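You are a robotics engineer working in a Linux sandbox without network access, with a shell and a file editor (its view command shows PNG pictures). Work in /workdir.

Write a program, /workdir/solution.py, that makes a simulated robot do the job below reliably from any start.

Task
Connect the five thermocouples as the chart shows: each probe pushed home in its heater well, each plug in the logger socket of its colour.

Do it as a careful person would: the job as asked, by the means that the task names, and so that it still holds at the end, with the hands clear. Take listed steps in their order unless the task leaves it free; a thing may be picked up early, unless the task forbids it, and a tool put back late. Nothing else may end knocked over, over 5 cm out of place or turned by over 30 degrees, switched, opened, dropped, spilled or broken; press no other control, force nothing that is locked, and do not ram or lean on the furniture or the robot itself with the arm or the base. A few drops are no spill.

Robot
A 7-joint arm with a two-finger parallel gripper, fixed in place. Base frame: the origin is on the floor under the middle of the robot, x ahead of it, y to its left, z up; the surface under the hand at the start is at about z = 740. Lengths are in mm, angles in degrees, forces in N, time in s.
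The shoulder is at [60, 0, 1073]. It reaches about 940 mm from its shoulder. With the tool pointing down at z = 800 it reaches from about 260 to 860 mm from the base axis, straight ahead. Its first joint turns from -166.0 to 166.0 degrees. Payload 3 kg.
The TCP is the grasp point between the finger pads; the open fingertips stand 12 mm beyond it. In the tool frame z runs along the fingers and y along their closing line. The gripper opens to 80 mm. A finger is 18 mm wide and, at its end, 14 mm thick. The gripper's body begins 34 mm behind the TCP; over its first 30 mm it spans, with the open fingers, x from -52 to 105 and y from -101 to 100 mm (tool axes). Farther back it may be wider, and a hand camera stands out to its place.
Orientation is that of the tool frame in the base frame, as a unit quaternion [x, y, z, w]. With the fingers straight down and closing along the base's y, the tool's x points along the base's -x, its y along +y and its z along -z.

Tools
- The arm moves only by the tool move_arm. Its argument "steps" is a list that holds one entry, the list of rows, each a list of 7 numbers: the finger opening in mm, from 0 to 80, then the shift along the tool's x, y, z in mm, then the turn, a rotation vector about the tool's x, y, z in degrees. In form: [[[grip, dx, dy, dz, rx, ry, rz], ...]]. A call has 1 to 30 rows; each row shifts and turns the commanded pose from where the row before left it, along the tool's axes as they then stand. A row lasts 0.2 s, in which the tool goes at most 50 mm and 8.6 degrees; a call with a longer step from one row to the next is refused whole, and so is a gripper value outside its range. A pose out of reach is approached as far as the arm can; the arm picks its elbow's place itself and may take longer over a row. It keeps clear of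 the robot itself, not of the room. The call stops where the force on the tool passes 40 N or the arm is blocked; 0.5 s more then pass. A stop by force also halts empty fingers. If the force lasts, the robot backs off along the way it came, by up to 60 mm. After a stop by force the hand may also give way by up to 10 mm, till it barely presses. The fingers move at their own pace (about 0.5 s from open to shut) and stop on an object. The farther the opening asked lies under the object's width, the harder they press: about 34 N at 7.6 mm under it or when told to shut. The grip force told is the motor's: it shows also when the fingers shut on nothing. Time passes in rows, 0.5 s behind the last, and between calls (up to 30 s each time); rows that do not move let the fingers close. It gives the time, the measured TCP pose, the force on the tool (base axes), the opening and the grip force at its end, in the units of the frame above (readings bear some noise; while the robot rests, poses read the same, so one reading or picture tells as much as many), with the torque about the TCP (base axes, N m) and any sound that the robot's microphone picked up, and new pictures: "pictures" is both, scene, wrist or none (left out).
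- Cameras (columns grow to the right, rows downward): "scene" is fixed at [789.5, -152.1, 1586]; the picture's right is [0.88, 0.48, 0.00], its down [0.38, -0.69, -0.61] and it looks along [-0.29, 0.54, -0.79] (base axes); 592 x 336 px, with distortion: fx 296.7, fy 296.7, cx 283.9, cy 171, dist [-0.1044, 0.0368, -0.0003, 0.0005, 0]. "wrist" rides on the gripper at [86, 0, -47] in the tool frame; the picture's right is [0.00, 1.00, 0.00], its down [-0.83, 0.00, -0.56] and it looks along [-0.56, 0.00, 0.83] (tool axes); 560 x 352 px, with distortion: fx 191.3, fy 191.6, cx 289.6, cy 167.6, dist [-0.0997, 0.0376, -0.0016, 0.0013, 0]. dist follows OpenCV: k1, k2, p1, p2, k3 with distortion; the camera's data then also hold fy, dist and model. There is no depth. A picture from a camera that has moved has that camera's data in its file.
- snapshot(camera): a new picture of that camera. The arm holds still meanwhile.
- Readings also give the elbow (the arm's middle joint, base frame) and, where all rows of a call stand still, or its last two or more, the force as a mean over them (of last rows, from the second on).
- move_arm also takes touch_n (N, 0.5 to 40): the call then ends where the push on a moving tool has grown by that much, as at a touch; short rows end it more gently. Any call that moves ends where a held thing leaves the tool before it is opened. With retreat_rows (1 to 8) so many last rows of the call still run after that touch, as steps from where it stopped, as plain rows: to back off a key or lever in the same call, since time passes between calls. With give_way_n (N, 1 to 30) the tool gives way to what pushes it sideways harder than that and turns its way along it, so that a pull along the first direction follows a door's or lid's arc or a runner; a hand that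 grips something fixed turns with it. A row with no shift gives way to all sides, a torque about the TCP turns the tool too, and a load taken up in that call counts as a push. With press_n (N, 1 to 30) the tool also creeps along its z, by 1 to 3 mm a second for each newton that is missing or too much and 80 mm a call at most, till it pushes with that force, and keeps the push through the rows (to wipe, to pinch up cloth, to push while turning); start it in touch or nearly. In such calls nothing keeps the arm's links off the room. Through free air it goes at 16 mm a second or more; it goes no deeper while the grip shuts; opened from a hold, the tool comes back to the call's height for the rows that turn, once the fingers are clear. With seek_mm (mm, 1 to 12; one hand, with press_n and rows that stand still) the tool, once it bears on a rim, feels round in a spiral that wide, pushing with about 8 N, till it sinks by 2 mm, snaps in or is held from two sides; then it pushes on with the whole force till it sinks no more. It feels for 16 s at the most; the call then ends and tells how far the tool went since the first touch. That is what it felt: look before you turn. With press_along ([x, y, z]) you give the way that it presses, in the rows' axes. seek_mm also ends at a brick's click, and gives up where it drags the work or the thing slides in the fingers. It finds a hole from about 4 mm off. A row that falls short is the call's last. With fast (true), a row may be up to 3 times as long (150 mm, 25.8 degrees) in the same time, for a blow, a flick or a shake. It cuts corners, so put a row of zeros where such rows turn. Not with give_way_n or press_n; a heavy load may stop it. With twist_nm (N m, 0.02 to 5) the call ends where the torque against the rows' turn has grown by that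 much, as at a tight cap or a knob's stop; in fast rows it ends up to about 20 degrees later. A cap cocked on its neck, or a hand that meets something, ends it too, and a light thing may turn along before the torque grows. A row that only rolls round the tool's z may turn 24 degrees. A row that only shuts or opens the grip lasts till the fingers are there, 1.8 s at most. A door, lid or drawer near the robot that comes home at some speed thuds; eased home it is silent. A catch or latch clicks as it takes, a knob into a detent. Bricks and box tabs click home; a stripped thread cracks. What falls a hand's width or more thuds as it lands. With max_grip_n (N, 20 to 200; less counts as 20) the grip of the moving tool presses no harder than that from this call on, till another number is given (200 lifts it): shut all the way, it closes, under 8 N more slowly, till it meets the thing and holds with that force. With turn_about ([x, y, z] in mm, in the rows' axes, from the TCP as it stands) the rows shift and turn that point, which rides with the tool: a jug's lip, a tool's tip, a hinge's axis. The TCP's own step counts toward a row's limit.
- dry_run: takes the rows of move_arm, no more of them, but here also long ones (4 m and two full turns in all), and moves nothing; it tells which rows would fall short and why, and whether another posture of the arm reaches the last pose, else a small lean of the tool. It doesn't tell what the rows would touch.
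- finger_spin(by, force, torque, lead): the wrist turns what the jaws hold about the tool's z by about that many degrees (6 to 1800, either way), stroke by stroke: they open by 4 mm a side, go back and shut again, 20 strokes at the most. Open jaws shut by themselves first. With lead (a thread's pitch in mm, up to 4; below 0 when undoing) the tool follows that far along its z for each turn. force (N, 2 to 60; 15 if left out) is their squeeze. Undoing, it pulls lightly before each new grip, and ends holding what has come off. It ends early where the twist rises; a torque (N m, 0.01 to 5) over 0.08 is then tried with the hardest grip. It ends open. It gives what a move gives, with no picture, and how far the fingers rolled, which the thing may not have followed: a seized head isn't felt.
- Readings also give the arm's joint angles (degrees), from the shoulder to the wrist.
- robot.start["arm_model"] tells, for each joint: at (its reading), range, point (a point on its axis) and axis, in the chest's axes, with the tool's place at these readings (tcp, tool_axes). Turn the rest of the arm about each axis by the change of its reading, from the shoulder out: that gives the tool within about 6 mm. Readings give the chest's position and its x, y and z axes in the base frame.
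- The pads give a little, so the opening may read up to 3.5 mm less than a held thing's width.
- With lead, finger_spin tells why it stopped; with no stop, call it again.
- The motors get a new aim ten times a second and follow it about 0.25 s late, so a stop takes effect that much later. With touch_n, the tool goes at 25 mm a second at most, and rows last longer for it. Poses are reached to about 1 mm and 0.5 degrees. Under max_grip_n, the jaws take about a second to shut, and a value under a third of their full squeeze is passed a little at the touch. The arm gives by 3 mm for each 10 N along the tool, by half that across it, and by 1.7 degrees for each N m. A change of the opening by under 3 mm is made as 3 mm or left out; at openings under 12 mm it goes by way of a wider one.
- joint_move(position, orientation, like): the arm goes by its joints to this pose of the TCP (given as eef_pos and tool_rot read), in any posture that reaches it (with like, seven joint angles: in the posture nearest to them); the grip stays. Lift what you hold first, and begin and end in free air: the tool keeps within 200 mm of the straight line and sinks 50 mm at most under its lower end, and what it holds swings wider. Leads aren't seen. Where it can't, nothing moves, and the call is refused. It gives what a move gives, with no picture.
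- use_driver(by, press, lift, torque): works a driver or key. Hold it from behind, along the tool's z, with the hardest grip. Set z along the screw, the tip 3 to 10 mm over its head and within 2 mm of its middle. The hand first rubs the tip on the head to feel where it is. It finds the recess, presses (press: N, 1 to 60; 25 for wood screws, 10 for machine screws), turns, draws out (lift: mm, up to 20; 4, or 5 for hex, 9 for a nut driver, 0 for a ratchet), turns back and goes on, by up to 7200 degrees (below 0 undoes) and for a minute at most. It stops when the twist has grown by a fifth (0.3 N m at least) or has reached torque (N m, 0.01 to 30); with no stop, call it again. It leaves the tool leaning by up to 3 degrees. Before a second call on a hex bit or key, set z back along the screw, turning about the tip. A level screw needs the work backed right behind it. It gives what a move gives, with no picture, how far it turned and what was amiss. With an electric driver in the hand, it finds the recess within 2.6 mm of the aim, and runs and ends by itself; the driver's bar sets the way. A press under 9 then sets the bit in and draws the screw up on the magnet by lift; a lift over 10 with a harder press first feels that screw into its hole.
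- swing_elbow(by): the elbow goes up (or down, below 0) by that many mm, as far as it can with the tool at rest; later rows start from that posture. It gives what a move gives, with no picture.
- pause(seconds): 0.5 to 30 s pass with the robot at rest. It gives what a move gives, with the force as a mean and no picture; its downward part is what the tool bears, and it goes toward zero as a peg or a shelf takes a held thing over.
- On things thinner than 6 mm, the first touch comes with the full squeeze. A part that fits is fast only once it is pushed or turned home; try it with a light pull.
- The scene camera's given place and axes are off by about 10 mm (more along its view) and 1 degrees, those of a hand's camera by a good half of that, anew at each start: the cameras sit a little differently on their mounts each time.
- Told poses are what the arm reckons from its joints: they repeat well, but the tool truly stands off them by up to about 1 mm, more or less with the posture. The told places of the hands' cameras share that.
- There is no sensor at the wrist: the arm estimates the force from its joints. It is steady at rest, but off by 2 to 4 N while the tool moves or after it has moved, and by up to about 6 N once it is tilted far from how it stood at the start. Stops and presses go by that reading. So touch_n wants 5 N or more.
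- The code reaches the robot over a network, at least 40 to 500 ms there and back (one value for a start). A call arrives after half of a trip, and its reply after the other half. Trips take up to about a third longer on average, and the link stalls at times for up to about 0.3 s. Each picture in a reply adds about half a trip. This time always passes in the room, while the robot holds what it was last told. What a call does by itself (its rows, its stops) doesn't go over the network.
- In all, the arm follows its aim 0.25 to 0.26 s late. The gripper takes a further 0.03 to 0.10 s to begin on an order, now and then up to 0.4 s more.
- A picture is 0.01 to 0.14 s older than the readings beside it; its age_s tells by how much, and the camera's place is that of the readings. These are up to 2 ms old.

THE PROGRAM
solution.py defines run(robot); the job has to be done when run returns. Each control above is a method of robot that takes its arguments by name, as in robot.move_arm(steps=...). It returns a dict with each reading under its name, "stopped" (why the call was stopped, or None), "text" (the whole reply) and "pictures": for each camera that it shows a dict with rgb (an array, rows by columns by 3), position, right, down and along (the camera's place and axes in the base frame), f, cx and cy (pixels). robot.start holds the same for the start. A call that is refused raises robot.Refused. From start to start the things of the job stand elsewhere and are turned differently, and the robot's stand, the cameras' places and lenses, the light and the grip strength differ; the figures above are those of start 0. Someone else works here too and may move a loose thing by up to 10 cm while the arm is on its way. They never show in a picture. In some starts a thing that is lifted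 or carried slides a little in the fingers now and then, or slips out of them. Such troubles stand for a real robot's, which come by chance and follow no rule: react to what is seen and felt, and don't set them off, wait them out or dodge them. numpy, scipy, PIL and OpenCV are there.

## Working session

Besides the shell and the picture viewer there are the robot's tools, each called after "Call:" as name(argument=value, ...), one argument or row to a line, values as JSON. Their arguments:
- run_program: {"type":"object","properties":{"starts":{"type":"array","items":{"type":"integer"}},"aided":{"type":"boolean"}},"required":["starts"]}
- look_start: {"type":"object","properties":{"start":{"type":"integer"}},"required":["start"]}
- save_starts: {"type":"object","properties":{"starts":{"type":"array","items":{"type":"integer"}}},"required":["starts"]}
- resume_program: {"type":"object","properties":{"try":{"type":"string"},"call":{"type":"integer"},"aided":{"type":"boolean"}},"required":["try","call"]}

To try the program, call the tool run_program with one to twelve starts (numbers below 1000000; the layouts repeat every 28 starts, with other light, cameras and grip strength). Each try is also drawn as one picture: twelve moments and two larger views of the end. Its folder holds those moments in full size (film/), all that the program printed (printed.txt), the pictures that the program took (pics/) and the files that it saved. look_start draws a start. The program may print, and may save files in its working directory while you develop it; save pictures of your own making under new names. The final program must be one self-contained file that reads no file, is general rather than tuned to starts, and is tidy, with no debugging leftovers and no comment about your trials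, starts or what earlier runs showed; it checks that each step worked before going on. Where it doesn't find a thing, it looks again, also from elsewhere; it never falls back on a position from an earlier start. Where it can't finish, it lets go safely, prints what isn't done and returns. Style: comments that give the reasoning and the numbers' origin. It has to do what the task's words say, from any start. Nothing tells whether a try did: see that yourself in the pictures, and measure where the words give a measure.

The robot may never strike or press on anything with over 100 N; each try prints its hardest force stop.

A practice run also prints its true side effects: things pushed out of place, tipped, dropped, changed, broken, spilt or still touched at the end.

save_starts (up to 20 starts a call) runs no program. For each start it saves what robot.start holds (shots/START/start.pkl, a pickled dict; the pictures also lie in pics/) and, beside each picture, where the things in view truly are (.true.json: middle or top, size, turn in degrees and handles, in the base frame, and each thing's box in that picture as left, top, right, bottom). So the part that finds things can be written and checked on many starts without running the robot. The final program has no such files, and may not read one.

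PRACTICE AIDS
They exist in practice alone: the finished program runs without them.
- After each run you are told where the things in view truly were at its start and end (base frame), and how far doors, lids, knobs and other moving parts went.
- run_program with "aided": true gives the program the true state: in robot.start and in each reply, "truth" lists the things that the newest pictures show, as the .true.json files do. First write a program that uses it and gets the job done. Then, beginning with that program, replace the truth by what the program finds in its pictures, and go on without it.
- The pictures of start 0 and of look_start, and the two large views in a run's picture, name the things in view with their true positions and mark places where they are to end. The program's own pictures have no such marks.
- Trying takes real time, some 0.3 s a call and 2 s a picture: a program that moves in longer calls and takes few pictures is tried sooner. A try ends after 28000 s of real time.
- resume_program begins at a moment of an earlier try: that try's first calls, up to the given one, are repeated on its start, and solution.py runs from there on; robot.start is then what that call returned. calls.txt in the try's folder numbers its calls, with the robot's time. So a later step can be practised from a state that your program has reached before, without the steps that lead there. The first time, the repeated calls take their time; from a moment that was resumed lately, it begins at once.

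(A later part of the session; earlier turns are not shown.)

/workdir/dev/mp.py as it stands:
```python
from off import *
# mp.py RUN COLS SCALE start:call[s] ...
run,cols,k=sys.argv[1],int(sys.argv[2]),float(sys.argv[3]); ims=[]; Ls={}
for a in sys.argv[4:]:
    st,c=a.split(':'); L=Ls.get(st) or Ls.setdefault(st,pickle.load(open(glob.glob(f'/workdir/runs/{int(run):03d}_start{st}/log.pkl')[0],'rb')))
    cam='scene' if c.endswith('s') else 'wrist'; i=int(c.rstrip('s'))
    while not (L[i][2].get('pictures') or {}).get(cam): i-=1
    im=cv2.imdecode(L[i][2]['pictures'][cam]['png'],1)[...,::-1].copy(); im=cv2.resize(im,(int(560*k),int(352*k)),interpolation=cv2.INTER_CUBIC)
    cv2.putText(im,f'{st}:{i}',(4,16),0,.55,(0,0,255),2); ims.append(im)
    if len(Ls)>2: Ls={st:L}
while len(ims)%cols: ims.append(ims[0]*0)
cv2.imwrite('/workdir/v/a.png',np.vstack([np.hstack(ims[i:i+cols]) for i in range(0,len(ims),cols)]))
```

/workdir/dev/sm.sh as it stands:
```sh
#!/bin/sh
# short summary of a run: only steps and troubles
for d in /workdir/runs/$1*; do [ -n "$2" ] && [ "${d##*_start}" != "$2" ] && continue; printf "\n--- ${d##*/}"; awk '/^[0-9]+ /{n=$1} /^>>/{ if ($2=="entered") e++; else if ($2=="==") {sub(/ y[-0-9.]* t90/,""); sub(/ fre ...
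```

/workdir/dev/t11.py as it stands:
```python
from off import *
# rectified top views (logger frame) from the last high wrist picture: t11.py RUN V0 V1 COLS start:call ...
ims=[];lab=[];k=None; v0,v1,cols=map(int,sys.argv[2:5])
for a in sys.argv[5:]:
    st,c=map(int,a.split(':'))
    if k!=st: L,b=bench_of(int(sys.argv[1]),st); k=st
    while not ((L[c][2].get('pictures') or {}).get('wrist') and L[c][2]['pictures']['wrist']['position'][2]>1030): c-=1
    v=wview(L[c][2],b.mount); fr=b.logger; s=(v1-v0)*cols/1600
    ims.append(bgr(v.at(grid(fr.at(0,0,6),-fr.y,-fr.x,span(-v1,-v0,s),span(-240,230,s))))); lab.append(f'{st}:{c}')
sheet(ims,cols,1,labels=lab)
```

Call:
run_program(
  starts=[4,8,13,15,18,19,24,25,9,16],
  aided=true,
)

```text
start 4: the program ran to its end; ended at 924 s after 325 calls; force stops 0; side effects: none; picture: runs/019_start4/film.png
truly, at the start (base frame, mm): yellow thermocouple lead middle [834.0, 134.0, 742.0]; thermocouple plug middle [828.0, 270.0, 746.0], turned -7.0 degrees; thermocouple probe middle [872.0, 270.0, 747.0], turned -7.0 degrees; black thermocouple lead middle [364.0, 590.0, 742.0]; thermocouple plug middle [483.0, 656.0, 746.0], turned -52.0 degrees; thermocouple probe middle [460.0, 694.0, 747.0], turned -52.0 degrees; blue thermocouple lead middle [183.0, 630.0, 743.0]; thermocouple plug middle [282.0, 723.0, 746.0], turned -41.0 degrees; thermocouple probe middle [251.0, 755.0, 747.0], turned -37.0 degrees; purple thermocouple lead middle [522.0, 159.0, 740.0]; thermocouple plug middle [624.0, 249.0, 746.0], turned -58.0 degrees; thermocouple probe middle [652.0, 215.0, 747.0], turned -58.0 degrees; orange thermocouple lead middle [211.0, 583.0, 743.0]; thermocouple plug middle [336.0, 644.0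, 746.0], turned -57.0 degrees; thermocouple probe middle [311.0, 677.0, 747.0], turned -53.0 degrees
truly, at the end (base frame, mm): yellow thermocouple lead middle [538.0, 415.0, 817.0]; thermocouple plug middle [432.0, 465.0, 776.0], turned -43.0 degrees; thermocouple probe middle [633.0, 475.0, 837.0], turned 131.0 degrees; black thermocouple lead middle [461.0, 530.0, 796.0]; thermocouple plug middle [465.0, 433.0, 776.0], turned -45.0 degrees; thermocouple probe middle [543.0, 564.0, 837.0], turned 136.0 degrees; blue thermocouple lead middle [565.0, 410.0, 821.0]; thermocouple plug middle [498.0, 400.0, 776.0], turned -45.0 degrees; thermocouple probe middle [662.0, 445.0, 837.0], turned 57.0 degrees; purple thermocouple lead middle [501.0, 469.0, 823.0]; thermocouple plug middle [531.0, 366.0, 776.0], turned -45.0 degrees; thermocouple probe middle [573.0, 534.0, 837.0], turned 135.0 degrees; orange thermocouple lead middle [544.0, 412.0, 836.0]; thermocouple plug middle [564.0, 333.0, 776.0], turned -45.0 degrees; thermocouple probe middle [603.0, 505.0, 837.0], turned -46.0 degrees
>> All five thermocouples are connected. real 1813

start 8: the program ran to its end; ended at 565 s after 182 calls; force stops 0; side effects: tc blue probe is still touched; tc blue lead is still touched; picture: runs/019_start8/film.png
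truly, at the start (base frame, mm): yellow thermocouple lead middle [579.0, 107.0, 742.0]; thermocouple plug middle [600.0, 242.0, 746.0], turned -18.0 degrees; thermocouple probe middle [643.0, 233.0, 747.0], turned -18.0 degrees; black thermocouple lead middle [152.0, 487.0, 742.0]; thermocouple plug middle [262.0, 573.0, 746.0], turned -56.0 degrees; thermocouple probe middle [228.0, 599.0, 747.0], turned -44.0 degrees; blue thermocouple lead middle [283.0, 725.0, 747.0]; thermocouple plug middle [391.0, 787.0, 746.0], turned -10.0 degrees; thermocouple probe middle [349.0, 799.0, 747.0], turned -10.0 degrees; purple thermocouple lead middle [586.0, 294.0, 742.0]; thermocouple plug middle [662.0, 405.0, 746.0], turned -39.0 degrees; thermocouple probe middle [699.0, 381.0, 747.0], turned -39.0 degrees; orange thermocouple lead middle [149.0, 608.0, 742.0]; thermocouple plug middle [246.0, 703.0, 746.0], turned -38.0 degrees; thermocouple probe middle [214.0, 734.0, 747.0], turned -36.0 degrees
truly, at the end (base frame, mm): yellow thermocouple lead middle [424.0, 458.0, 817.0]; thermocouple plug middle [325.0, 501.0, 776.0], turned -45.0 degrees; thermocouple probe middle [527.0, 510.0, 837.0], turned 136.0 degrees; black thermocouple lead middle [224.0, 426.0, 747.0]; thermocouple plug middle [358.0, 468.0, 775.0], turned -45.0 degrees; thermocouple probe middle [260.0, 585.0, 747.0], turned -24.0 degrees; blue thermocouple lead middle [382.0, 486.0, 824.0]; thermocouple plug middle [391.0, 435.0, 776.0], turned -47.0 degrees; thermocouple probe middle [478.0, 473.0, 885.0], turned 125.0 degrees; purple thermocouple lead middle [440.0, 282.0, 747.0]; thermocouple plug middle [425.0, 401.0, 776.0], turned -45.0 degrees; thermocouple probe middle [628.0, 333.0,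 747.0], turned -68.0 degrees; orange thermocouple lead middle [302.0, 397.0, 751.0]; thermocouple plug middle [458.0, 368.0, 776.0], turned -45.0 degrees; thermocouple probe middle [293.0, 594.0, 747.0], turned -7.0 degrees; wiring chart middle [671.0, 685.0, 873.0], turned -42.0 degrees
CRASH ~~~~~~~~~^^^^^^^^^^^^^^^^^^^^^^^^^^^^^^^^^^^^^^^^^^^^^^^^^^^^^^^^^^^^^^^^^^^^^^
  File "solution.py", line 1339, in route
    headings = facing + (heading - facing) * covered / covered[-1]
                         ~~~~~~~~^~~~~~~~
TypeError: unsupported operand type(s) for -: 'NoneType' and 'float'

>> blue probe: the hand was stopped in row 3: the force on the tool changed by as much as was asked; the commanded pose now lies on the row's line, as far along as the tool got real 1021

start 13: the program ran to its end; ended at 823 s after 282 calls; force stops 0; side effects: none; picture: runs/019_start13/film.png
truly, at the start (base frame, mm): yellow thermocouple lead middle [688.0, 205.0, 744.0]; thermocouple plug middle [801.0, 278.0, 746.0], turned -59.0 degrees; thermocouple probe middle [825.0, 242.0, 747.0], turned -69.0 degrees; black thermocouple lead middle [378.0, 603.0, 742.0]; thermocouple plug middle [502.0, 662.0, 746.0], turned -55.0 degrees; thermocouple probe middle [481.0, 701.0, 747.0], turned -55.0 degrees; blue thermocouple lead middle [133.0, 745.0, 742.0]; thermocouple plug middle [270.0, 741.0, 746.0], turned -82.0 degrees; thermocouple probe middle [269.0, 786.0, 747.0], turned -82.0 degrees; purple thermocouple lead middle [644.0, 226.0, 742.0]; thermocouple plug middle [716.0, 342.0, 746.0], turned -43.0 degrees; thermocouple probe middle [752.0, 316.0, 747.0], turned -45.0 degrees; orange thermocouple lead middle [280.0, 604.0, 742.0]; thermocouple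 plug middle [384.0, 692.0, 746.0], turned -41.0 degrees; thermocouple probe middle [354.0, 724.0, 747.0], turned -41.0 degrees
truly, at the end (base frame, mm): yellow thermocouple lead middle [569.0, 450.0, 813.0]; thermocouple plug middle [467.0, 501.0, 776.0], turned -45.0 degrees; thermocouple probe middle [668.0, 510.0, 837.0], turned 133.0 degrees; black thermocouple lead middle [498.0, 564.0, 794.0]; thermocouple plug middle [500.0, 468.0, 776.0], turned -45.0 degrees; thermocouple probe middle [579.0, 599.0, 837.0], turned 136.0 degrees; blue thermocouple lead middle [588.0, 472.0, 829.0]; thermocouple plug middle [533.0, 434.0, 776.0], turned -45.0 degrees; thermocouple probe middle [698.0, 480.0, 837.0], turned 136.0 degrees; purple thermocouple lead middle [621.0, 430.0, 828.0]; thermocouple plug middle [567.0, 401.0, 776.0], turned -45.0 degrees; thermocouple probe middle [609.0, 569.0, 837.0], turned 134.0 degrees; orange thermocouple lead middle [573.0, 474.0, 823.0]; thermocouple plug middle [600.0, 368.0, 776.0], turned -45.0 degrees; thermocouple probe middle [638.0, 539.0, 837.0], turned -125.0 degrees
>> All five thermocouples are connected. real 1502

start 15: the program ran to its end; ended at 970 s after 352 calls; force stops 0; side effects: none; picture: runs/019_start15/film.png
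truly, at the start (base frame, mm): yellow thermocouple lead middle [618.0, 261.0, 742.0]; thermocouple plug middle [746.0, 306.0, 746.0], turned -80.0 degrees; thermocouple probe middle [759.0, 264.0, 747.0], turned -80.0 degrees; black thermocouple lead middle [294.0, 478.0, 742.0]; thermocouple plug middle [385.0, 580.0, 747.0], turned -33.0 degrees; thermocouple probe middle [351.0, 608.0, 747.0], turned -33.0 degrees; blue thermocouple lead middle [93.0, 758.0, 742.0]; thermocouple plug middle [228.0, 779.0, 746.0], turned -72.0 degrees; thermocouple probe middle [219.0, 822.0, 747.0], turned -72.0 degrees; purple thermocouple lead middle [723.0, 290.0, 747.0]; thermocouple plug middle [746.0, 423.0, 746.0], turned -20.0 degrees; thermocouple probe middle [789.0, 412.0, 747.0], turned -20.0 degrees; orange thermocouple lead middle [396.0, 616.0, 742.0]; thermocouple plug middle [468.0, 732.0, 746.0], turned -23.0 degrees; thermocouple probe middle [430.0, 754.0, 747.0], turned -23.0 degrees
truly, at the end (base frame, mm): yellow thermocouple lead middle [528.0, 489.0, 817.0]; thermocouple plug middle [431.0, 535.0, 776.0], turned -45.0 degrees; thermocouple probe middle [633.0, 545.0, 837.0], turned 131.0 degrees; black thermocouple lead middle [461.0, 600.0, 798.0]; thermocouple plug middle [465.0, 503.0, 776.0], turned -45.0 degrees; thermocouple probe middle [544.0, 634.0, 837.0], turned 136.0 degrees; blue thermocouple lead middle [556.0, 511.0, 826.0]; thermocouple plug middle [498.0, 470.0, 776.0], turned -45.0 degrees; thermocouple probe middle [663.0, 516.0, 837.0], turned 139.0 degrees; purple thermocouple lead middle [522.0, 502.0, 812.0]; thermocouple plug middle [531.0, 437.0, 776.0], turned -45.0 degrees; thermocouple probe middle [574.0, 605.0, 837.0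], turned 136.0 degrees; orange thermocouple lead middle [537.0, 475.0, 811.0]; thermocouple plug middle [565.0, 403.0, 776.0], turned -45.0 degrees; thermocouple probe middle [603.0, 575.0, 837.0], turned 132.0 degrees
>> All five thermocouples are connected. real 1702

start 18: the program ran to its end; ended at 1087 s after 338 calls; force stops 0; side effects: none; picture: runs/019_start18/film.png
truly, at the start (base frame, mm): yellow thermocouple lead middle [689.0, 169.0, 744.0]; thermocouple plug middle [804.0, 241.0, 746.0], turned -67.0 degrees; thermocouple probe middle [826.0, 203.0, 747.0], turned -68.0 degrees; black thermocouple lead middle [272.0, 442.0, 742.0]; thermocouple plug middle [389.0, 511.0, 746.0], turned -50.0 degrees; thermocouple probe middle [365.0, 548.0, 747.0], turned -50.0 degrees; blue thermocouple lead middle [433.0, 617.0, 742.0]; thermocouple plug middle [533.0, 708.0, 746.0], turned -12.0 degrees; thermocouple probe middle [491.0, 722.0, 747.0], turned -12.0 degrees; purple thermocouple lead middle [666.0, 184.0, 744.0]; thermocouple plug middle [724.0, 309.0, 746.0], turned -33.0 degrees; thermocouple probe middle [763.0, 287.0, 747.0], turned -36.0 degrees; orange thermocouple lead middle [299.0, 591.0, 742.0]; thermocouple plug middle [404.0, 677.0, 746.0], turned -42.0 degrees; thermocouple probe middle [375.0, 710.0, 747.0], turned -42.0 degrees
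truly, at the end (base frame, mm): yellow thermocouple lead middle [559.0, 381.0, 817.0]; thermocouple plug middle [467.0, 430.0, 776.0], turned -45.0 degrees; thermocouple probe middle [668.0, 439.0, 837.0], turned 133.0 degrees; black thermocouple lead middle [507.0, 483.0, 816.0]; thermocouple plug middle [500.0, 397.0, 776.0], turned -45.0 degrees; thermocouple probe middle [579.0, 528.0, 840.0], turned 136.0 degrees; blue thermocouple lead middle [587.0, 389.0, 825.0]; thermocouple plug middle [533.0, 364.0, 776.0], turned -45.0 degrees; thermocouple probe middle [698.0, 410.0, 837.0], turned 135.0 degrees; purple thermocouple lead middle [593.0, 417.0, 842.0]; thermocouple plug middle [567.0, 331.0, 776.0], turned -45.0 degrees; thermocouple probe middle [609.0, 499.0, 837.0], turned -104.0 degrees; orange thermocouple lead middle [571.0, 395.0, 820.0]; thermocouple plug middle [600.0, 297.0, 776.0], turned -45.0 degrees; thermocouple probe middle [638.0, 469.0, 837.0], turned 137.0 degrees
>> All five thermocouples are connected. real 1897

start 19: the program ran to its end; ended at 1009 s after 381 calls; force stops 0; side effects: none; picture: runs/019_start19/film.png
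truly, at the start (base frame, mm): yellow thermocouple lead middle [765.0, 65.0, 742.0]; thermocouple plug middle [852.0, 171.0, 746.0], turned -48.0 degrees; thermocouple probe middle [885.0, 141.0, 747.0], turned -48.0 degrees; black thermocouple lead middle [357.0, 437.0, 742.0]; thermocouple plug middle [479.0, 499.0, 746.0], turned -54.0 degrees; thermocouple probe middle [458.0, 537.0, 747.0], turned -54.0 degrees; blue thermocouple lead middle [396.0, 588.0, 743.0]; thermocouple plug middle [434.0, 718.0, 747.0], turned -9.0 degrees; thermocouple probe middle [392.0, 730.0, 747.0], turned -16.0 degrees; purple thermocouple lead middle [669.0, 155.0, 742.0]; thermocouple plug middle [766.0, 252.0, 746.0], turned -54.0 degrees; thermocouple probe middle [796.0, 219.0, 747.0], turned -54.0 degrees; orange thermocouple lead middle [408.0, 613.0, 745.0]; thermocouple plug middle [536.0, 661.0, 746.0], turned -61.0 degrees; thermocouple probe middle [518.0, 701.0, 747.0], turned -60.0 degrees
truly, at the end (base frame, mm): yellow thermocouple lead middle [639.0, 380.0, 816.0]; thermocouple plug middle [538.0, 430.0, 776.0], turned -45.0 degrees; thermocouple probe middle [739.0, 439.0, 837.0], turned 134.0 degrees; black thermocouple lead middle [567.0, 496.0, 798.0]; thermocouple plug middle [570.0, 397.0, 776.0], turned -47.0 degrees; thermocouple probe middle [650.0, 528.0, 837.0], turned 136.0 degrees; blue thermocouple lead middle [652.0, 387.0, 832.0]; thermocouple plug middle [604.0, 364.0, 776.0], turned -45.0 degrees; thermocouple probe middle [769.0, 409.0, 837.0], turned 132.0 degrees; purple thermocouple lead middle [699.0, 368.0, 846.0]; thermocouple plug middle [638.0, 330.0, 776.0], turned -43.0 degrees; thermocouple probe middle [680.0, 499.0, 837.0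], turned 134.0 degrees; orange thermocouple lead middle [692.0, 362.0, 837.0]; thermocouple plug middle [671.0, 297.0, 776.0], turned -45.0 degrees; thermocouple probe middle [709.0, 469.0, 837.0], turned -43.0 degrees
>> All five thermocouples are connected. real 2069

start 24: the program ran to its end; ended at 1271 s after 390 calls; force stops 0; side effects: none; picture: runs/019_start24/film.png
truly, at the start (base frame, mm): yellow thermocouple lead middle [654.0, 222.0, 742.0]; thermocouple plug middle [744.0, 325.0, 746.0], turned -50.0 degrees; thermocouple probe middle [776.0, 294.0, 747.0], turned -50.0 degrees; black thermocouple lead middle [172.0, 407.0, 742.0]; thermocouple plug middle [269.0, 504.0, 746.0], turned -36.0 degrees; thermocouple probe middle [236.0, 534.0, 747.0], turned -36.0 degrees; blue thermocouple lead middle [130.0, 580.0, 742.0]; thermocouple plug middle [197.0, 698.0, 746.0], turned -20.0 degrees; thermocouple probe middle [157.0, 718.0, 747.0], turned -20.0 degrees; purple thermocouple lead middle [467.0, 95.0, 742.0]; thermocouple plug middle [509.0, 225.0, 746.0], turned -27.0 degrees; thermocouple probe middle [550.0, 209.0, 747.0], turned -27.0 degrees; orange thermocouple lead middle [245.0, 556.0, 742.0]; thermocouple plug middle [321.0, 668.0, 746.0], turned -25.0 degrees; thermocouple probe middle [284.0, 692.0, 747.0], turned -25.0 degrees
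truly, at the end (base frame, mm): yellow thermocouple lead middle [428.0, 384.0, 815.0]; thermocouple plug middle [325.0, 430.0, 776.0], turned -45.0 degrees; thermocouple probe middle [527.0, 439.0, 837.0], turned 136.0 degrees; black thermocouple lead middle [355.0, 319.0, 780.0]; thermocouple plug middle [359.0, 397.0, 776.0], turned -45.0 degrees; thermocouple probe middle [307.0, 448.0, 748.0], turned -140.0 degrees; blue thermocouple lead middle [446.0, 403.0, 826.0]; thermocouple plug middle [392.0, 364.0, 776.0], turned -45.0 degrees; thermocouple probe middle [557.0, 409.0, 837.0], turned 140.0 degrees; purple thermocouple lead middle [399.0, 410.0, 819.0]; thermocouple plug middle [425.0, 331.0, 776.0], turned -45.0 degrees; thermocouple probe middle [467.0, 499.0, 837.0], turned 134.0 degrees; orange thermocouple lead middle [432.0, 374.0, 827.0]; thermocouple plug middle [458.0, 297.0, 776.0], turned -45.0 degrees; thermocouple probe middle [497.0, 469.0, 837.0], turned 139.0 degrees
>> Not home: black probe real 1928

start 25: the program ran to its end; ended at 900 s after 362 calls; force stops 0; side effects: tc purple probe is still touched; picture: runs/019_start25/film.png
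truly, at the start (base frame, mm): yellow thermocouple lead middle [738.0, 150.0, 742.0]; thermocouple plug middle [747.0, 286.0, 746.0], turned -13.0 degrees; thermocouple probe middle [791.0, 281.0, 747.0], turned -13.0 degrees; black thermocouple lead middle [298.0, 577.0, 742.0]; thermocouple plug middle [406.0, 656.0, 746.0], turned -49.0 degrees; thermocouple probe middle [382.0, 693.0, 747.0], turned -49.0 degrees; blue thermocouple lead middle [169.0, 673.0, 744.0]; thermocouple plug middle [257.0, 777.0, 746.0], turned -32.0 degrees; thermocouple probe middle [222.0, 803.0, 747.0], turned -35.0 degrees; purple thermocouple lead middle [643.0, 246.0, 742.0]; thermocouple plug middle [688.0, 374.0, 746.0], turned -29.0 degrees; thermocouple probe middle [729.0, 358.0, 747.0], turned -29.0 degrees; orange thermocouple lead middle [140.0, 615.0, 743.0]; thermocouple plug middle [275.0, 623.0, 746.0], turned -77.0 degrees; thermocouple probe middle [272.0, 668.0, 747.0], turned -77.0 degrees
truly, at the end (base frame, mm): yellow thermocouple lead middle [504.0, 458.0, 818.0]; thermocouple plug middle [396.0, 501.0, 776.0], turned -45.0 degrees; thermocouple probe middle [598.0, 510.0, 837.0], turned 110.0 degrees; black thermocouple lead middle [309.0, 507.0, 748.0]; thermocouple plug middle [430.0, 468.0, 776.0], turned -45.0 degrees; thermocouple probe middle [381.0, 690.0, 747.0], turned -30.0 degrees; blue thermocouple lead middle [516.0, 464.0, 817.0]; thermocouple plug middle [463.0, 434.0, 776.0], turned -45.0 degrees; thermocouple probe middle [627.0, 480.0, 837.0], turned 76.0 degrees; purple thermocouple lead middle [547.0, 431.0, 846.0]; thermocouple plug middle [496.0, 401.0, 776.0], turned -45.0 degrees; thermocouple probe middle [536.0, 567.0, 886.0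], turned 135.0 degrees; orange thermocouple lead middle [510.0, 479.0, 828.0]; thermocouple probe middle [568.0, 540.0, 837.0], turned -6.0 degrees; wiring chart middle [782.0, 729.0, 873.0], turned -37.0 degrees
CRASH ~~~~~~~~~^^^^^^^^^^^^^^^^^^^^^^^^^^^^^^^^^^^^^^^^^^^^^^^^^^^^^^^^^^^^^^^^^^^^^^
  File "solution.py", line 1339, in route
    headings = facing + (heading - facing) * covered / covered[-1]
                         ~~~~~~~~^~~~~~~~
TypeError: unsupported operand type(s) for -: 'NoneType' and 'float'

>> purple probe: its hole was not found real 1862

start 9: the program ran to its end; ended at 1195 s after 456 calls; force stops 5, the hardest at 54 N; side effects: none; picture: runs/019_start9/film.png
truly, at the start (base frame, mm): yellow thermocouple lead middle [746.0, 220.0, 742.0]; thermocouple plug middle [824.0, 332.0, 746.0], turned -69.0 degrees; thermocouple probe middle [845.0, 292.0, 747.0], turned -69.0 degrees; black thermocouple lead middle [355.0, 281.0, 742.0]; thermocouple plug middle [402.0, 409.0, 746.0], turned -11.0 degrees; thermocouple probe middle [360.0, 423.0, 747.0], turned -11.0 degrees; blue thermocouple lead middle [167.0, 551.0, 742.0]; thermocouple plug middle [263.0, 648.0, 746.0], turned -35.0 degrees; thermocouple probe middle [230.0, 678.0, 747.0], turned -35.0 degrees; purple thermocouple lead middle [572.0, 167.0, 742.0]; thermocouple plug middle [688.0, 239.0, 746.0], turned -67.0 degrees; thermocouple probe middle [710.0, 201.0, 747.0], turned -67.0 degrees; orange thermocouple lead middle [376.0, 580.0, 742.0]; thermocouple plug middle [458.0, 689.0, 746.0], turned -28.0 degrees; thermocouple probe middle [422.0, 714.0, 747.0], turned -28.0 degrees
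truly, at the end (base frame, mm): yellow thermocouple lead middle [553.0, 379.0, 822.0]; thermocouple plug middle [432.0, 394.0, 776.0], turned -44.0 degrees; thermocouple probe middle [633.0, 404.0, 837.0], turned 30.0 degrees; black thermocouple lead middle [460.0, 459.0, 799.0]; thermocouple plug middle [465.0, 362.0, 776.0], turned -45.0 degrees; thermocouple probe middle [544.0, 493.0, 837.0], turned 136.0 degrees; blue thermocouple lead middle [549.0, 370.0, 828.0]; thermocouple plug middle [498.0, 328.0, 776.0], turned -45.0 degrees; thermocouple probe middle [663.0, 374.0, 837.0], turned 140.0 degrees; purple thermocouple lead middle [591.0, 330.0, 830.0]; thermocouple plug middle [531.0, 295.0, 776.0], turned -45.0 degrees; thermocouple probe middle [573.0, 463.0, 837.0], turned 133.0 degrees; orange thermocouple lead middle [538.0, 369.0, 824.0]; thermocouple plug middle [564.0, 262.0, 776.0], turned -45.0 degrees; thermocouple probe middle [603.0, 433.0, 837.0], turned -125.0 degrees
>> All five thermocouples are connected. real 2271

start 16: the program ran to its end; ended at 1275 s after 517 calls; force stops 0; side effects: none; picture: runs/019_start16/film.png
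truly, at the start (base frame, mm): yellow thermocouple lead middle [777.0, 242.0, 742.0]; thermocouple plug middle [853.0, 356.0, 746.0], turned -48.0 degrees; thermocouple probe middle [887.0, 327.0, 747.0], turned -48.0 degrees; black thermocouple lead middle [281.0, 442.0, 742.0]; thermocouple plug middle [399.0, 511.0, 746.0], turned -51.0 degrees; thermocouple probe middle [375.0, 548.0, 747.0], turned -51.0 degrees; blue thermocouple lead middle [160.0, 605.0, 742.0]; thermocouple plug middle [275.0, 678.0, 746.0], turned -49.0 degrees; thermocouple probe middle [250.0, 715.0, 747.0], turned -49.0 degrees; purple thermocouple lead middle [602.0, 189.0, 742.0]; thermocouple plug middle [706.0, 278.0, 746.0], turned -59.0 degrees; thermocouple probe middle [733.0, 243.0, 747.0], turned -59.0 degrees; orange thermocouple lead middle [387.0, 650.0, 742.0]; thermocouple plug middle [504.0, 720.0, 746.0], turned -50.0 degrees; thermocouple probe middle [480.0, 757.0, 747.0], turned -50.0 degrees
truly, at the end (base frame, mm): yellow thermocouple lead middle [570.0, 383.0, 824.0]; thermocouple plug middle [467.0, 430.0, 776.0], turned -45.0 degrees; thermocouple probe middle [668.0, 439.0, 837.0], turned 136.0 degrees; black thermocouple lead middle [496.0, 495.0, 798.0]; thermocouple plug middle [500.0, 397.0, 776.0], turned -45.0 degrees; thermocouple probe middle [579.0, 528.0, 837.0], turned 137.0 degrees; blue thermocouple lead middle [575.0, 390.0, 827.0]; thermocouple plug middle [534.0, 364.0, 776.0], turned -44.0 degrees; thermocouple probe middle [698.0, 410.0, 837.0], turned 137.0 degrees; purple thermocouple lead middle [502.0, 330.0, 774.0]; thermocouple plug middle [567.0, 331.0, 776.0], turned -45.0 degrees; thermocouple probe middle [623.0, 271.0,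 747.0], turned 89.0 degrees; orange thermocouple lead middle [563.0, 393.0, 814.0]; thermocouple plug middle [599.0, 298.0, 776.0], turned -46.0 degrees; thermocouple probe middle [638.0, 469.0, 837.0], turned 131.0 degrees
>> Not home: purple probe real 2217
```

```bash
cd /workdir/dev && cat > sm2.sh <<'E'
#!/bin/sh
# only the steps that were not plain
./sm.sh "$@" | grep -vE '^[0-9]+ [a-z]+ [a-z]+ \[[^]]*\] [-0-9]+ [0-9.]+( free [0-9]+)? \| (e1 (NOSNAP \| e0 )?snap out [-0-9.]+|[0-9]+ shift \[[^]]*\] [-0-9]+ w [0-9.]+)$' | sed 's/: the force on the tool changed[^|]*/ /g; s/the hand was //g' | cut -c1-${W:-230}
E
chmod +x sm2.sh; ./sm2.sh 019
```

```text
--- 019_start13
21 black plug [123 183 6] -11 0.61 | 22 tow [15 202 12] [-59 10 0]
193 orange probe [19 259 7] 62 0.91 | e1 NOSNAP | e0 NOSNAP out 4.2 | e0 snap out 0.0
258 black probe [137 254 7] 13 0.86 | e1 snap out 0 | 282 All five thermocouples are connected.
--- 019_start15
21 black plug [-18 156 6] 12 0.74 free 84 y-33 t89 | 26 shift [-100 80 6] 15 w 34.0
55 yellow plug [43 -290 6] -35 0.89 free 8 | 56 tow [-21 -245 12] [-82 57 0]
83 orange plug [150 205 6] 22 0.87 | 84 tow [-62 134 12] [-76 -25 0]
163 purple plug [-100 -202 6] -76 0.83 free 176 T[-1 -3 1] y-120 t84 | e1 snap out -0.5
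329 black probe [-41 239 7] 16 0.87 | e1 snap out 0.2 out 1 | 352 All five thermocouples are connected.
--- 019_start16
92 blue plug [26 404 6] -3 0.82 | e1 NOSNAP | e0 snap out 2.5 | e1 snap out 0.5
120 yellow plug [205 -233 6] -3 0.83 | 121 tow [-12 -250 12] [-60 -5 0]
150 yellow plug [40 -347 6] -22 0.81 y-66 t80 | e3 NOSNAP | e0 NOSNAP | 169 yellow plug: it does not go in
177 yellow plug [43 -346 11] -41 0.82 y-85 t72 | e1 snap out -0.5
284 purple probe [-26 -118 7] -47 0.85 | 288 shift [-80 -140 7] 45 w 45 | 292 purple probe: the fingers did not get all the way down
297 purple probe [-26 -118 7] -47 0.83 | 300 shift [-80 -140 7] 45 w 45 | 304 purple probe: the fingers did not get all the way down
309 purple probe [-26 -118 7] -46 0.84 | 312 shift [-80 -140 7] 45 w 45 | 314 purple probe: it is not where it was seen
320 purple probe [-26 -118 7] -46 0.84 | 322 shift [-80 -140 7] 45 w 45 | 327 purple probe: the fingers did not get all the way down
333 purple probe [-26 -118 7] -46 0.84 | 333 purple probe: there is no way to take it
338 purple probe [-26 -118 7] -46 0.84 | 338 purple probe: there is no way to take it
385 purple probe [-26 -118 7] -46 0.69 | 390 shift [-80 -140 7] 45 w 45 | 394 purple probe: the fingers did not get all the way down
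399 purple probe [-26 -118 7] -46 0.84 | 403 shift [-80 -140 7] 45 w 45 | 405 purple probe: it is not where it was seen
411 purple probe [-26 -118 7] -46 0.85 | 414 shift [-80 -140 7] 45 w 45 | 418 purple probe: the fingers did not get all the way down
423 purple probe [-26 -118 7] -46 0.84 | 425 shift [-80 -140 7] 45 w 45 | 430 purple probe: the fingers did not get all the way down
436 purple probe [-26 -118 7] -46 0.84 | 436 purple probe: there is no way to take it
441 purple probe [-26 -118 7] -46 0.85 | 441 purple probe: there is no way to take it
451 purple probe [-26 -118 7] -46 0.84 | 456 shift [-80 -140 7] 45 w 45 | 460 purple probe: the fingers did not get all the way down
465 purple probe [-26 -118 7] -46 0.84 | 469 shift [-80 -140 7] 45 w 45 | 471 purple probe: it is not where it was seen
477 purple probe [-26 -118 7] -46 0.84 | 480 shift [-80 -140 7] 45 w 45 | 484 purple probe: the fingers did not get all the way down
491 purple probe [-25 -118 7] -46 0.84 | 493 shift [-80 -140 7] 45 w 45 | 498 purple probe: the fingers did not get all the way down
504 purple probe [-26 -118 7] -46 0.85 | 504 purple probe: there is no way to take it
509 purple probe [-26 -118 7] -46 0.84 | 509 purple probe: there is no way to take it | 517 Not home: purple probe
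--- 019_start18
55 blue plug [75 415 7] 70 0.79 free 95 y24 t84 | e3 NOSNAP | e0 NOSNAP | 74 blue plug: it does not go in
82 blue plug [71 399 10] 74 0.79 free 126 y25 t71 | e1 snap out -0.5
317 black probe [-61 260 7] 44 0.84 | e1 snap out -2.2 | 338 All five thermocouples are connected.
--- 019_start19
90 blue plug [113 357 7] 58 0.89 free 196 | 144 blue plug: its hole was not found
152 blue plug [115 357 7] 66 0.84 T[-1 3 3] y15 t74 | 206 blue plug: its hole was not found
214 blue plug [113 348 12] 75 0.84 y23 t66 | e31 snap out 0.0
286 orange probe [62 231 7] 42 0.92 y177 t89 | 291 shift [-80 260 7] 30 w 14.0
359 black probe [-36 196 7] 7 0.88 | e1 snap out 0.5 | 381 All five thermocouples are connected.
--- 019_start24
236 purple probe [-101 -161 7] -22 0.86 | 241 purple probe: the fingers did not get all the way down
247 purple probe [-101 -161 7] -22 0.87 | e1 snap out 0 | 282 black probe: it is nowhere to be seen | 299 black probe: it is nowhere to be seen | 324 black probe: it is nowhere to be seen | 341 black probe: it is nowhere to be see
--- 019_start25
233 orange probe [3 180 12] 77 0.93 y-150 t83 | 238 shift [-80 260 7] 45 w 14.0
306 purple probe [106 -241 7] -7 0.93 | 362 purple probe: its hole was not found
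--- 019_start4
303 black probe [138 280 7] 15 0.86 | e1 snap out -0.2 | 325 All five thermocouples are connected.
--- 019_start8
72 orange plug [72 292 6] 7 0.73 free 0 | 73 tow [32 288 12] [-60 -6 0]
133 yellow plug [-5 -285 6] 27 0.89 | e3 snap out 0.0
173 blue probe [142 297 7] 65 0.9 | 182 blue probe: stopped in row 3 
--- 019_start9
161 yellow probe [-100 -236 7] -88 0.88 | e1 NOSNAP | e0 snap out 2.8 | e0 NOSNAP | e0 NOSNAP out 3.2 | e0 NOSNAP | e0 NOSNAP | 198 yellow probe: stopped in row 16: the force on the tool passed its limit at 43
257 orange probe [-95 219 7] 53 0.87 | e1 NOSNAP | e0 snap out 3.5 | e0 snap out -0.2
322 black probe [-41 120 7] 20 0.73 | 327 shift [-80 140 7] -15 w 14 | 331 black probe: the fingers did not get all the way down
338 black probe [-41 120 7] 20 0.74 | 343 shift [-80 140 7] -15 w 14 | 348 black probe: the fingers did not get all the way down
354 black probe [-41 120 7] 20 0.74 | 359 shift [-80 140 7] -15 w 14 | 363 black probe: the fingers did not get all the way down
368 black probe [-41 120 7] 20 0.73 | 372 shift [-80 140 7] -15 w 14 | 377 black probe: the fingers did not get all the way down
399 black probe [-81 141 7] 6 0.86 | e1 snap out -1.5 out 8.8 | e0 NOSNAP | e0 NOSNAP out 3.2 | e0 NOSNAP | e0 NOSNAP out 2.5 | e0 snap out -0.2 | 456 All five thermocouples are connected.
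```

```bash
cd /workdir/dev && rm -f ../v/a.png && python3 mp.py 19 3 0.95 16:283 16:290 16:290s 9:321 9:329 9:329s 24:266 24:267 24:270
```

```text
(no output)
```

View /workdir/v/a.png

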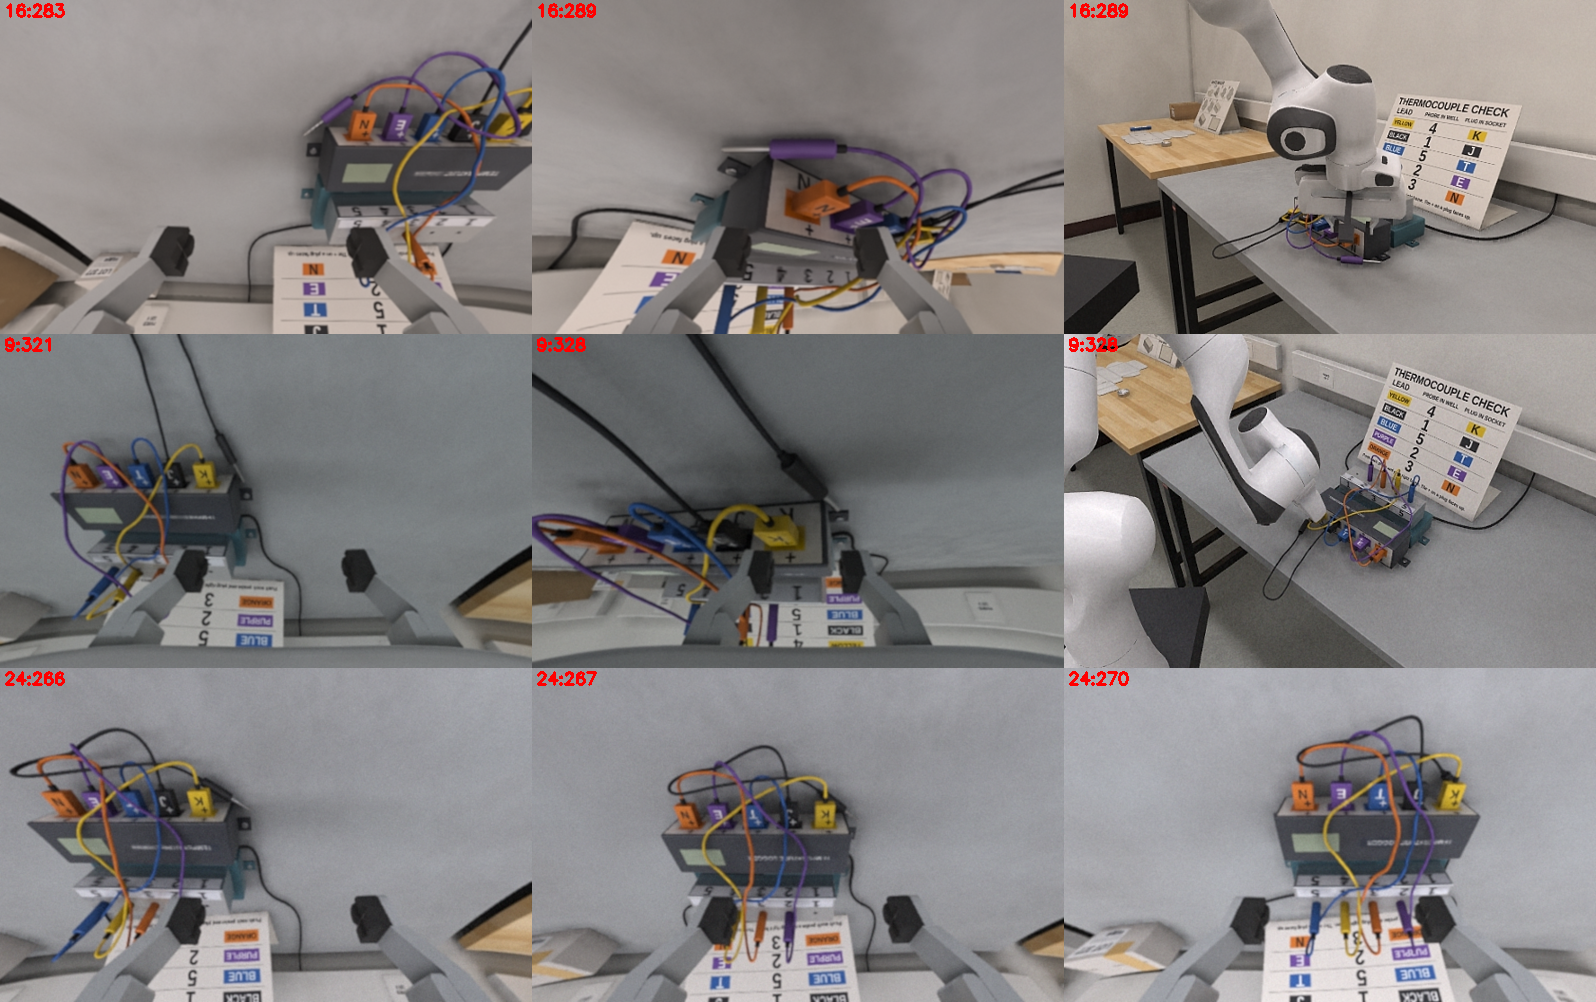

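```bash
cd /workdir/dev && ./sm.sh 019 24 | cut -c1-110; ./sm.sh 019 16 | cut -c1-110 | head -19; rm -f ../v/a.png; C=$(./sm.sh 019 24 | awk '/^[0-9]/{printf "24:%s ",$1}'); python3 t11.py 19 -420 420 4 $C 24:270
```

```text
--- 019_start24
21 black plug [-4 186 6] 9 0.74 | 24 shift [-100 120 6] 15 w 34.0
37 black plug [-100 119 6] 21 0.77 | e1 snap out 0.0
53 purple plug [-32 -182 6] 18 0.83 | e1 snap out 0.0
69 orange plug [151 263 6] 20 0.86 | e1 snap out 0.0
88 blue plug [84 373 6] 24 0.81 | e1 snap out 0.5
104 yellow plug [204 -277 6] -5 0.86 | e1 snap out -1.0
126 yellow probe [78 -241 7] -37 0.87 | 131 shift [-80 -260 7] -30 w 14.0
144 yellow probe [-79 -260 7] -68 0.87 | e1 snap out 0.5
164 blue probe [30 352 7] 59 0.85 | e1 snap out 0.5
182 orange probe [78 249 7] 50 0.88 | 187 shift [-100 240 7] 0 w 14.0
200 orange probe [-99 240 7] 55 0.87 | e1 snap out 0.0
218 purple probe [-14 -153 7] -22 0.86 | 223 shift [-100 -160 7] 0 w 45.0
236 purple probe [-101 -161 7] -22 0.86 | 241 purple probe: the fingers did not get all the way down
247 purple probe [-101 -161 7] -22 0.87 | e1 snap out 0 | 282 black probe: it is nowhere to be seen | 299 blac

--- 019_start16
21 black plug [-7 199 6] -6 0.77 | e1 snap out 0.0
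38 purple plug [44 -183 6] -13 0.83 | 43 shift [-80 -100 6] 0 w 34.0
56 purple plug [-77 -99 6] -4 0.83 | e1 snap out 0.0
72 orange plug [216 272 6] -5 0.84 | e1 NOSNAP | e0 snap out 0.5
92 blue plug [26 404 6] -3 0.82 | e1 NOSNAP | e0 snap out 2.5 | e1 snap out 0.5
120 yellow plug [205 -233 6] -3 0.83 | 121 tow [-12 -250 12] [-60 -5 0]
132 yellow plug [143 -234 6] -2 0.85 | 137 shift [20 -340 6] 0 w 34.0
150 yellow plug [40 -347 6] -22 0.81 y-66 t80 | e3 NOSNAP | e0 NOSNAP | 169 yellow plug: it does not go in
177 yellow plug [43 -346 11] -41 0.82 y-85 t72 | e1 snap out -0.5
194 yellow probe [62 -239 7] -45 0.87 | 199 shift [-100 -240 7] 0 w 14.0
212 yellow probe [-97 -240 7] -60 0.87 | e1 snap out 0.5
230 blue probe [-12 360 7] 66 0.85 | e1 snap out 1.8
248 orange probe [83 236 7] 39 0.88 | 253 shift [-80 260 7] 30 w 14.0
266 orange probe [-80 259 7] 72 0.88 | e1 snap out 0.2
284 purple probe [-26 -118 7] -47 0.85 | 288 shift [-80 -140 7] 45 w 45 | 292 purple probe: the fingers did no
297 purple probe [-26 -118 7] -47 0.83 | 300 shift [-80 -140 7] 45 w 45 | 304 purple probe: the fingers did no
309 purple probe [-26 -118 7] -46 0.84 | 312 shift [-80 -140 7] 45 w 45 | 314 purple probe: it is not where it
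```

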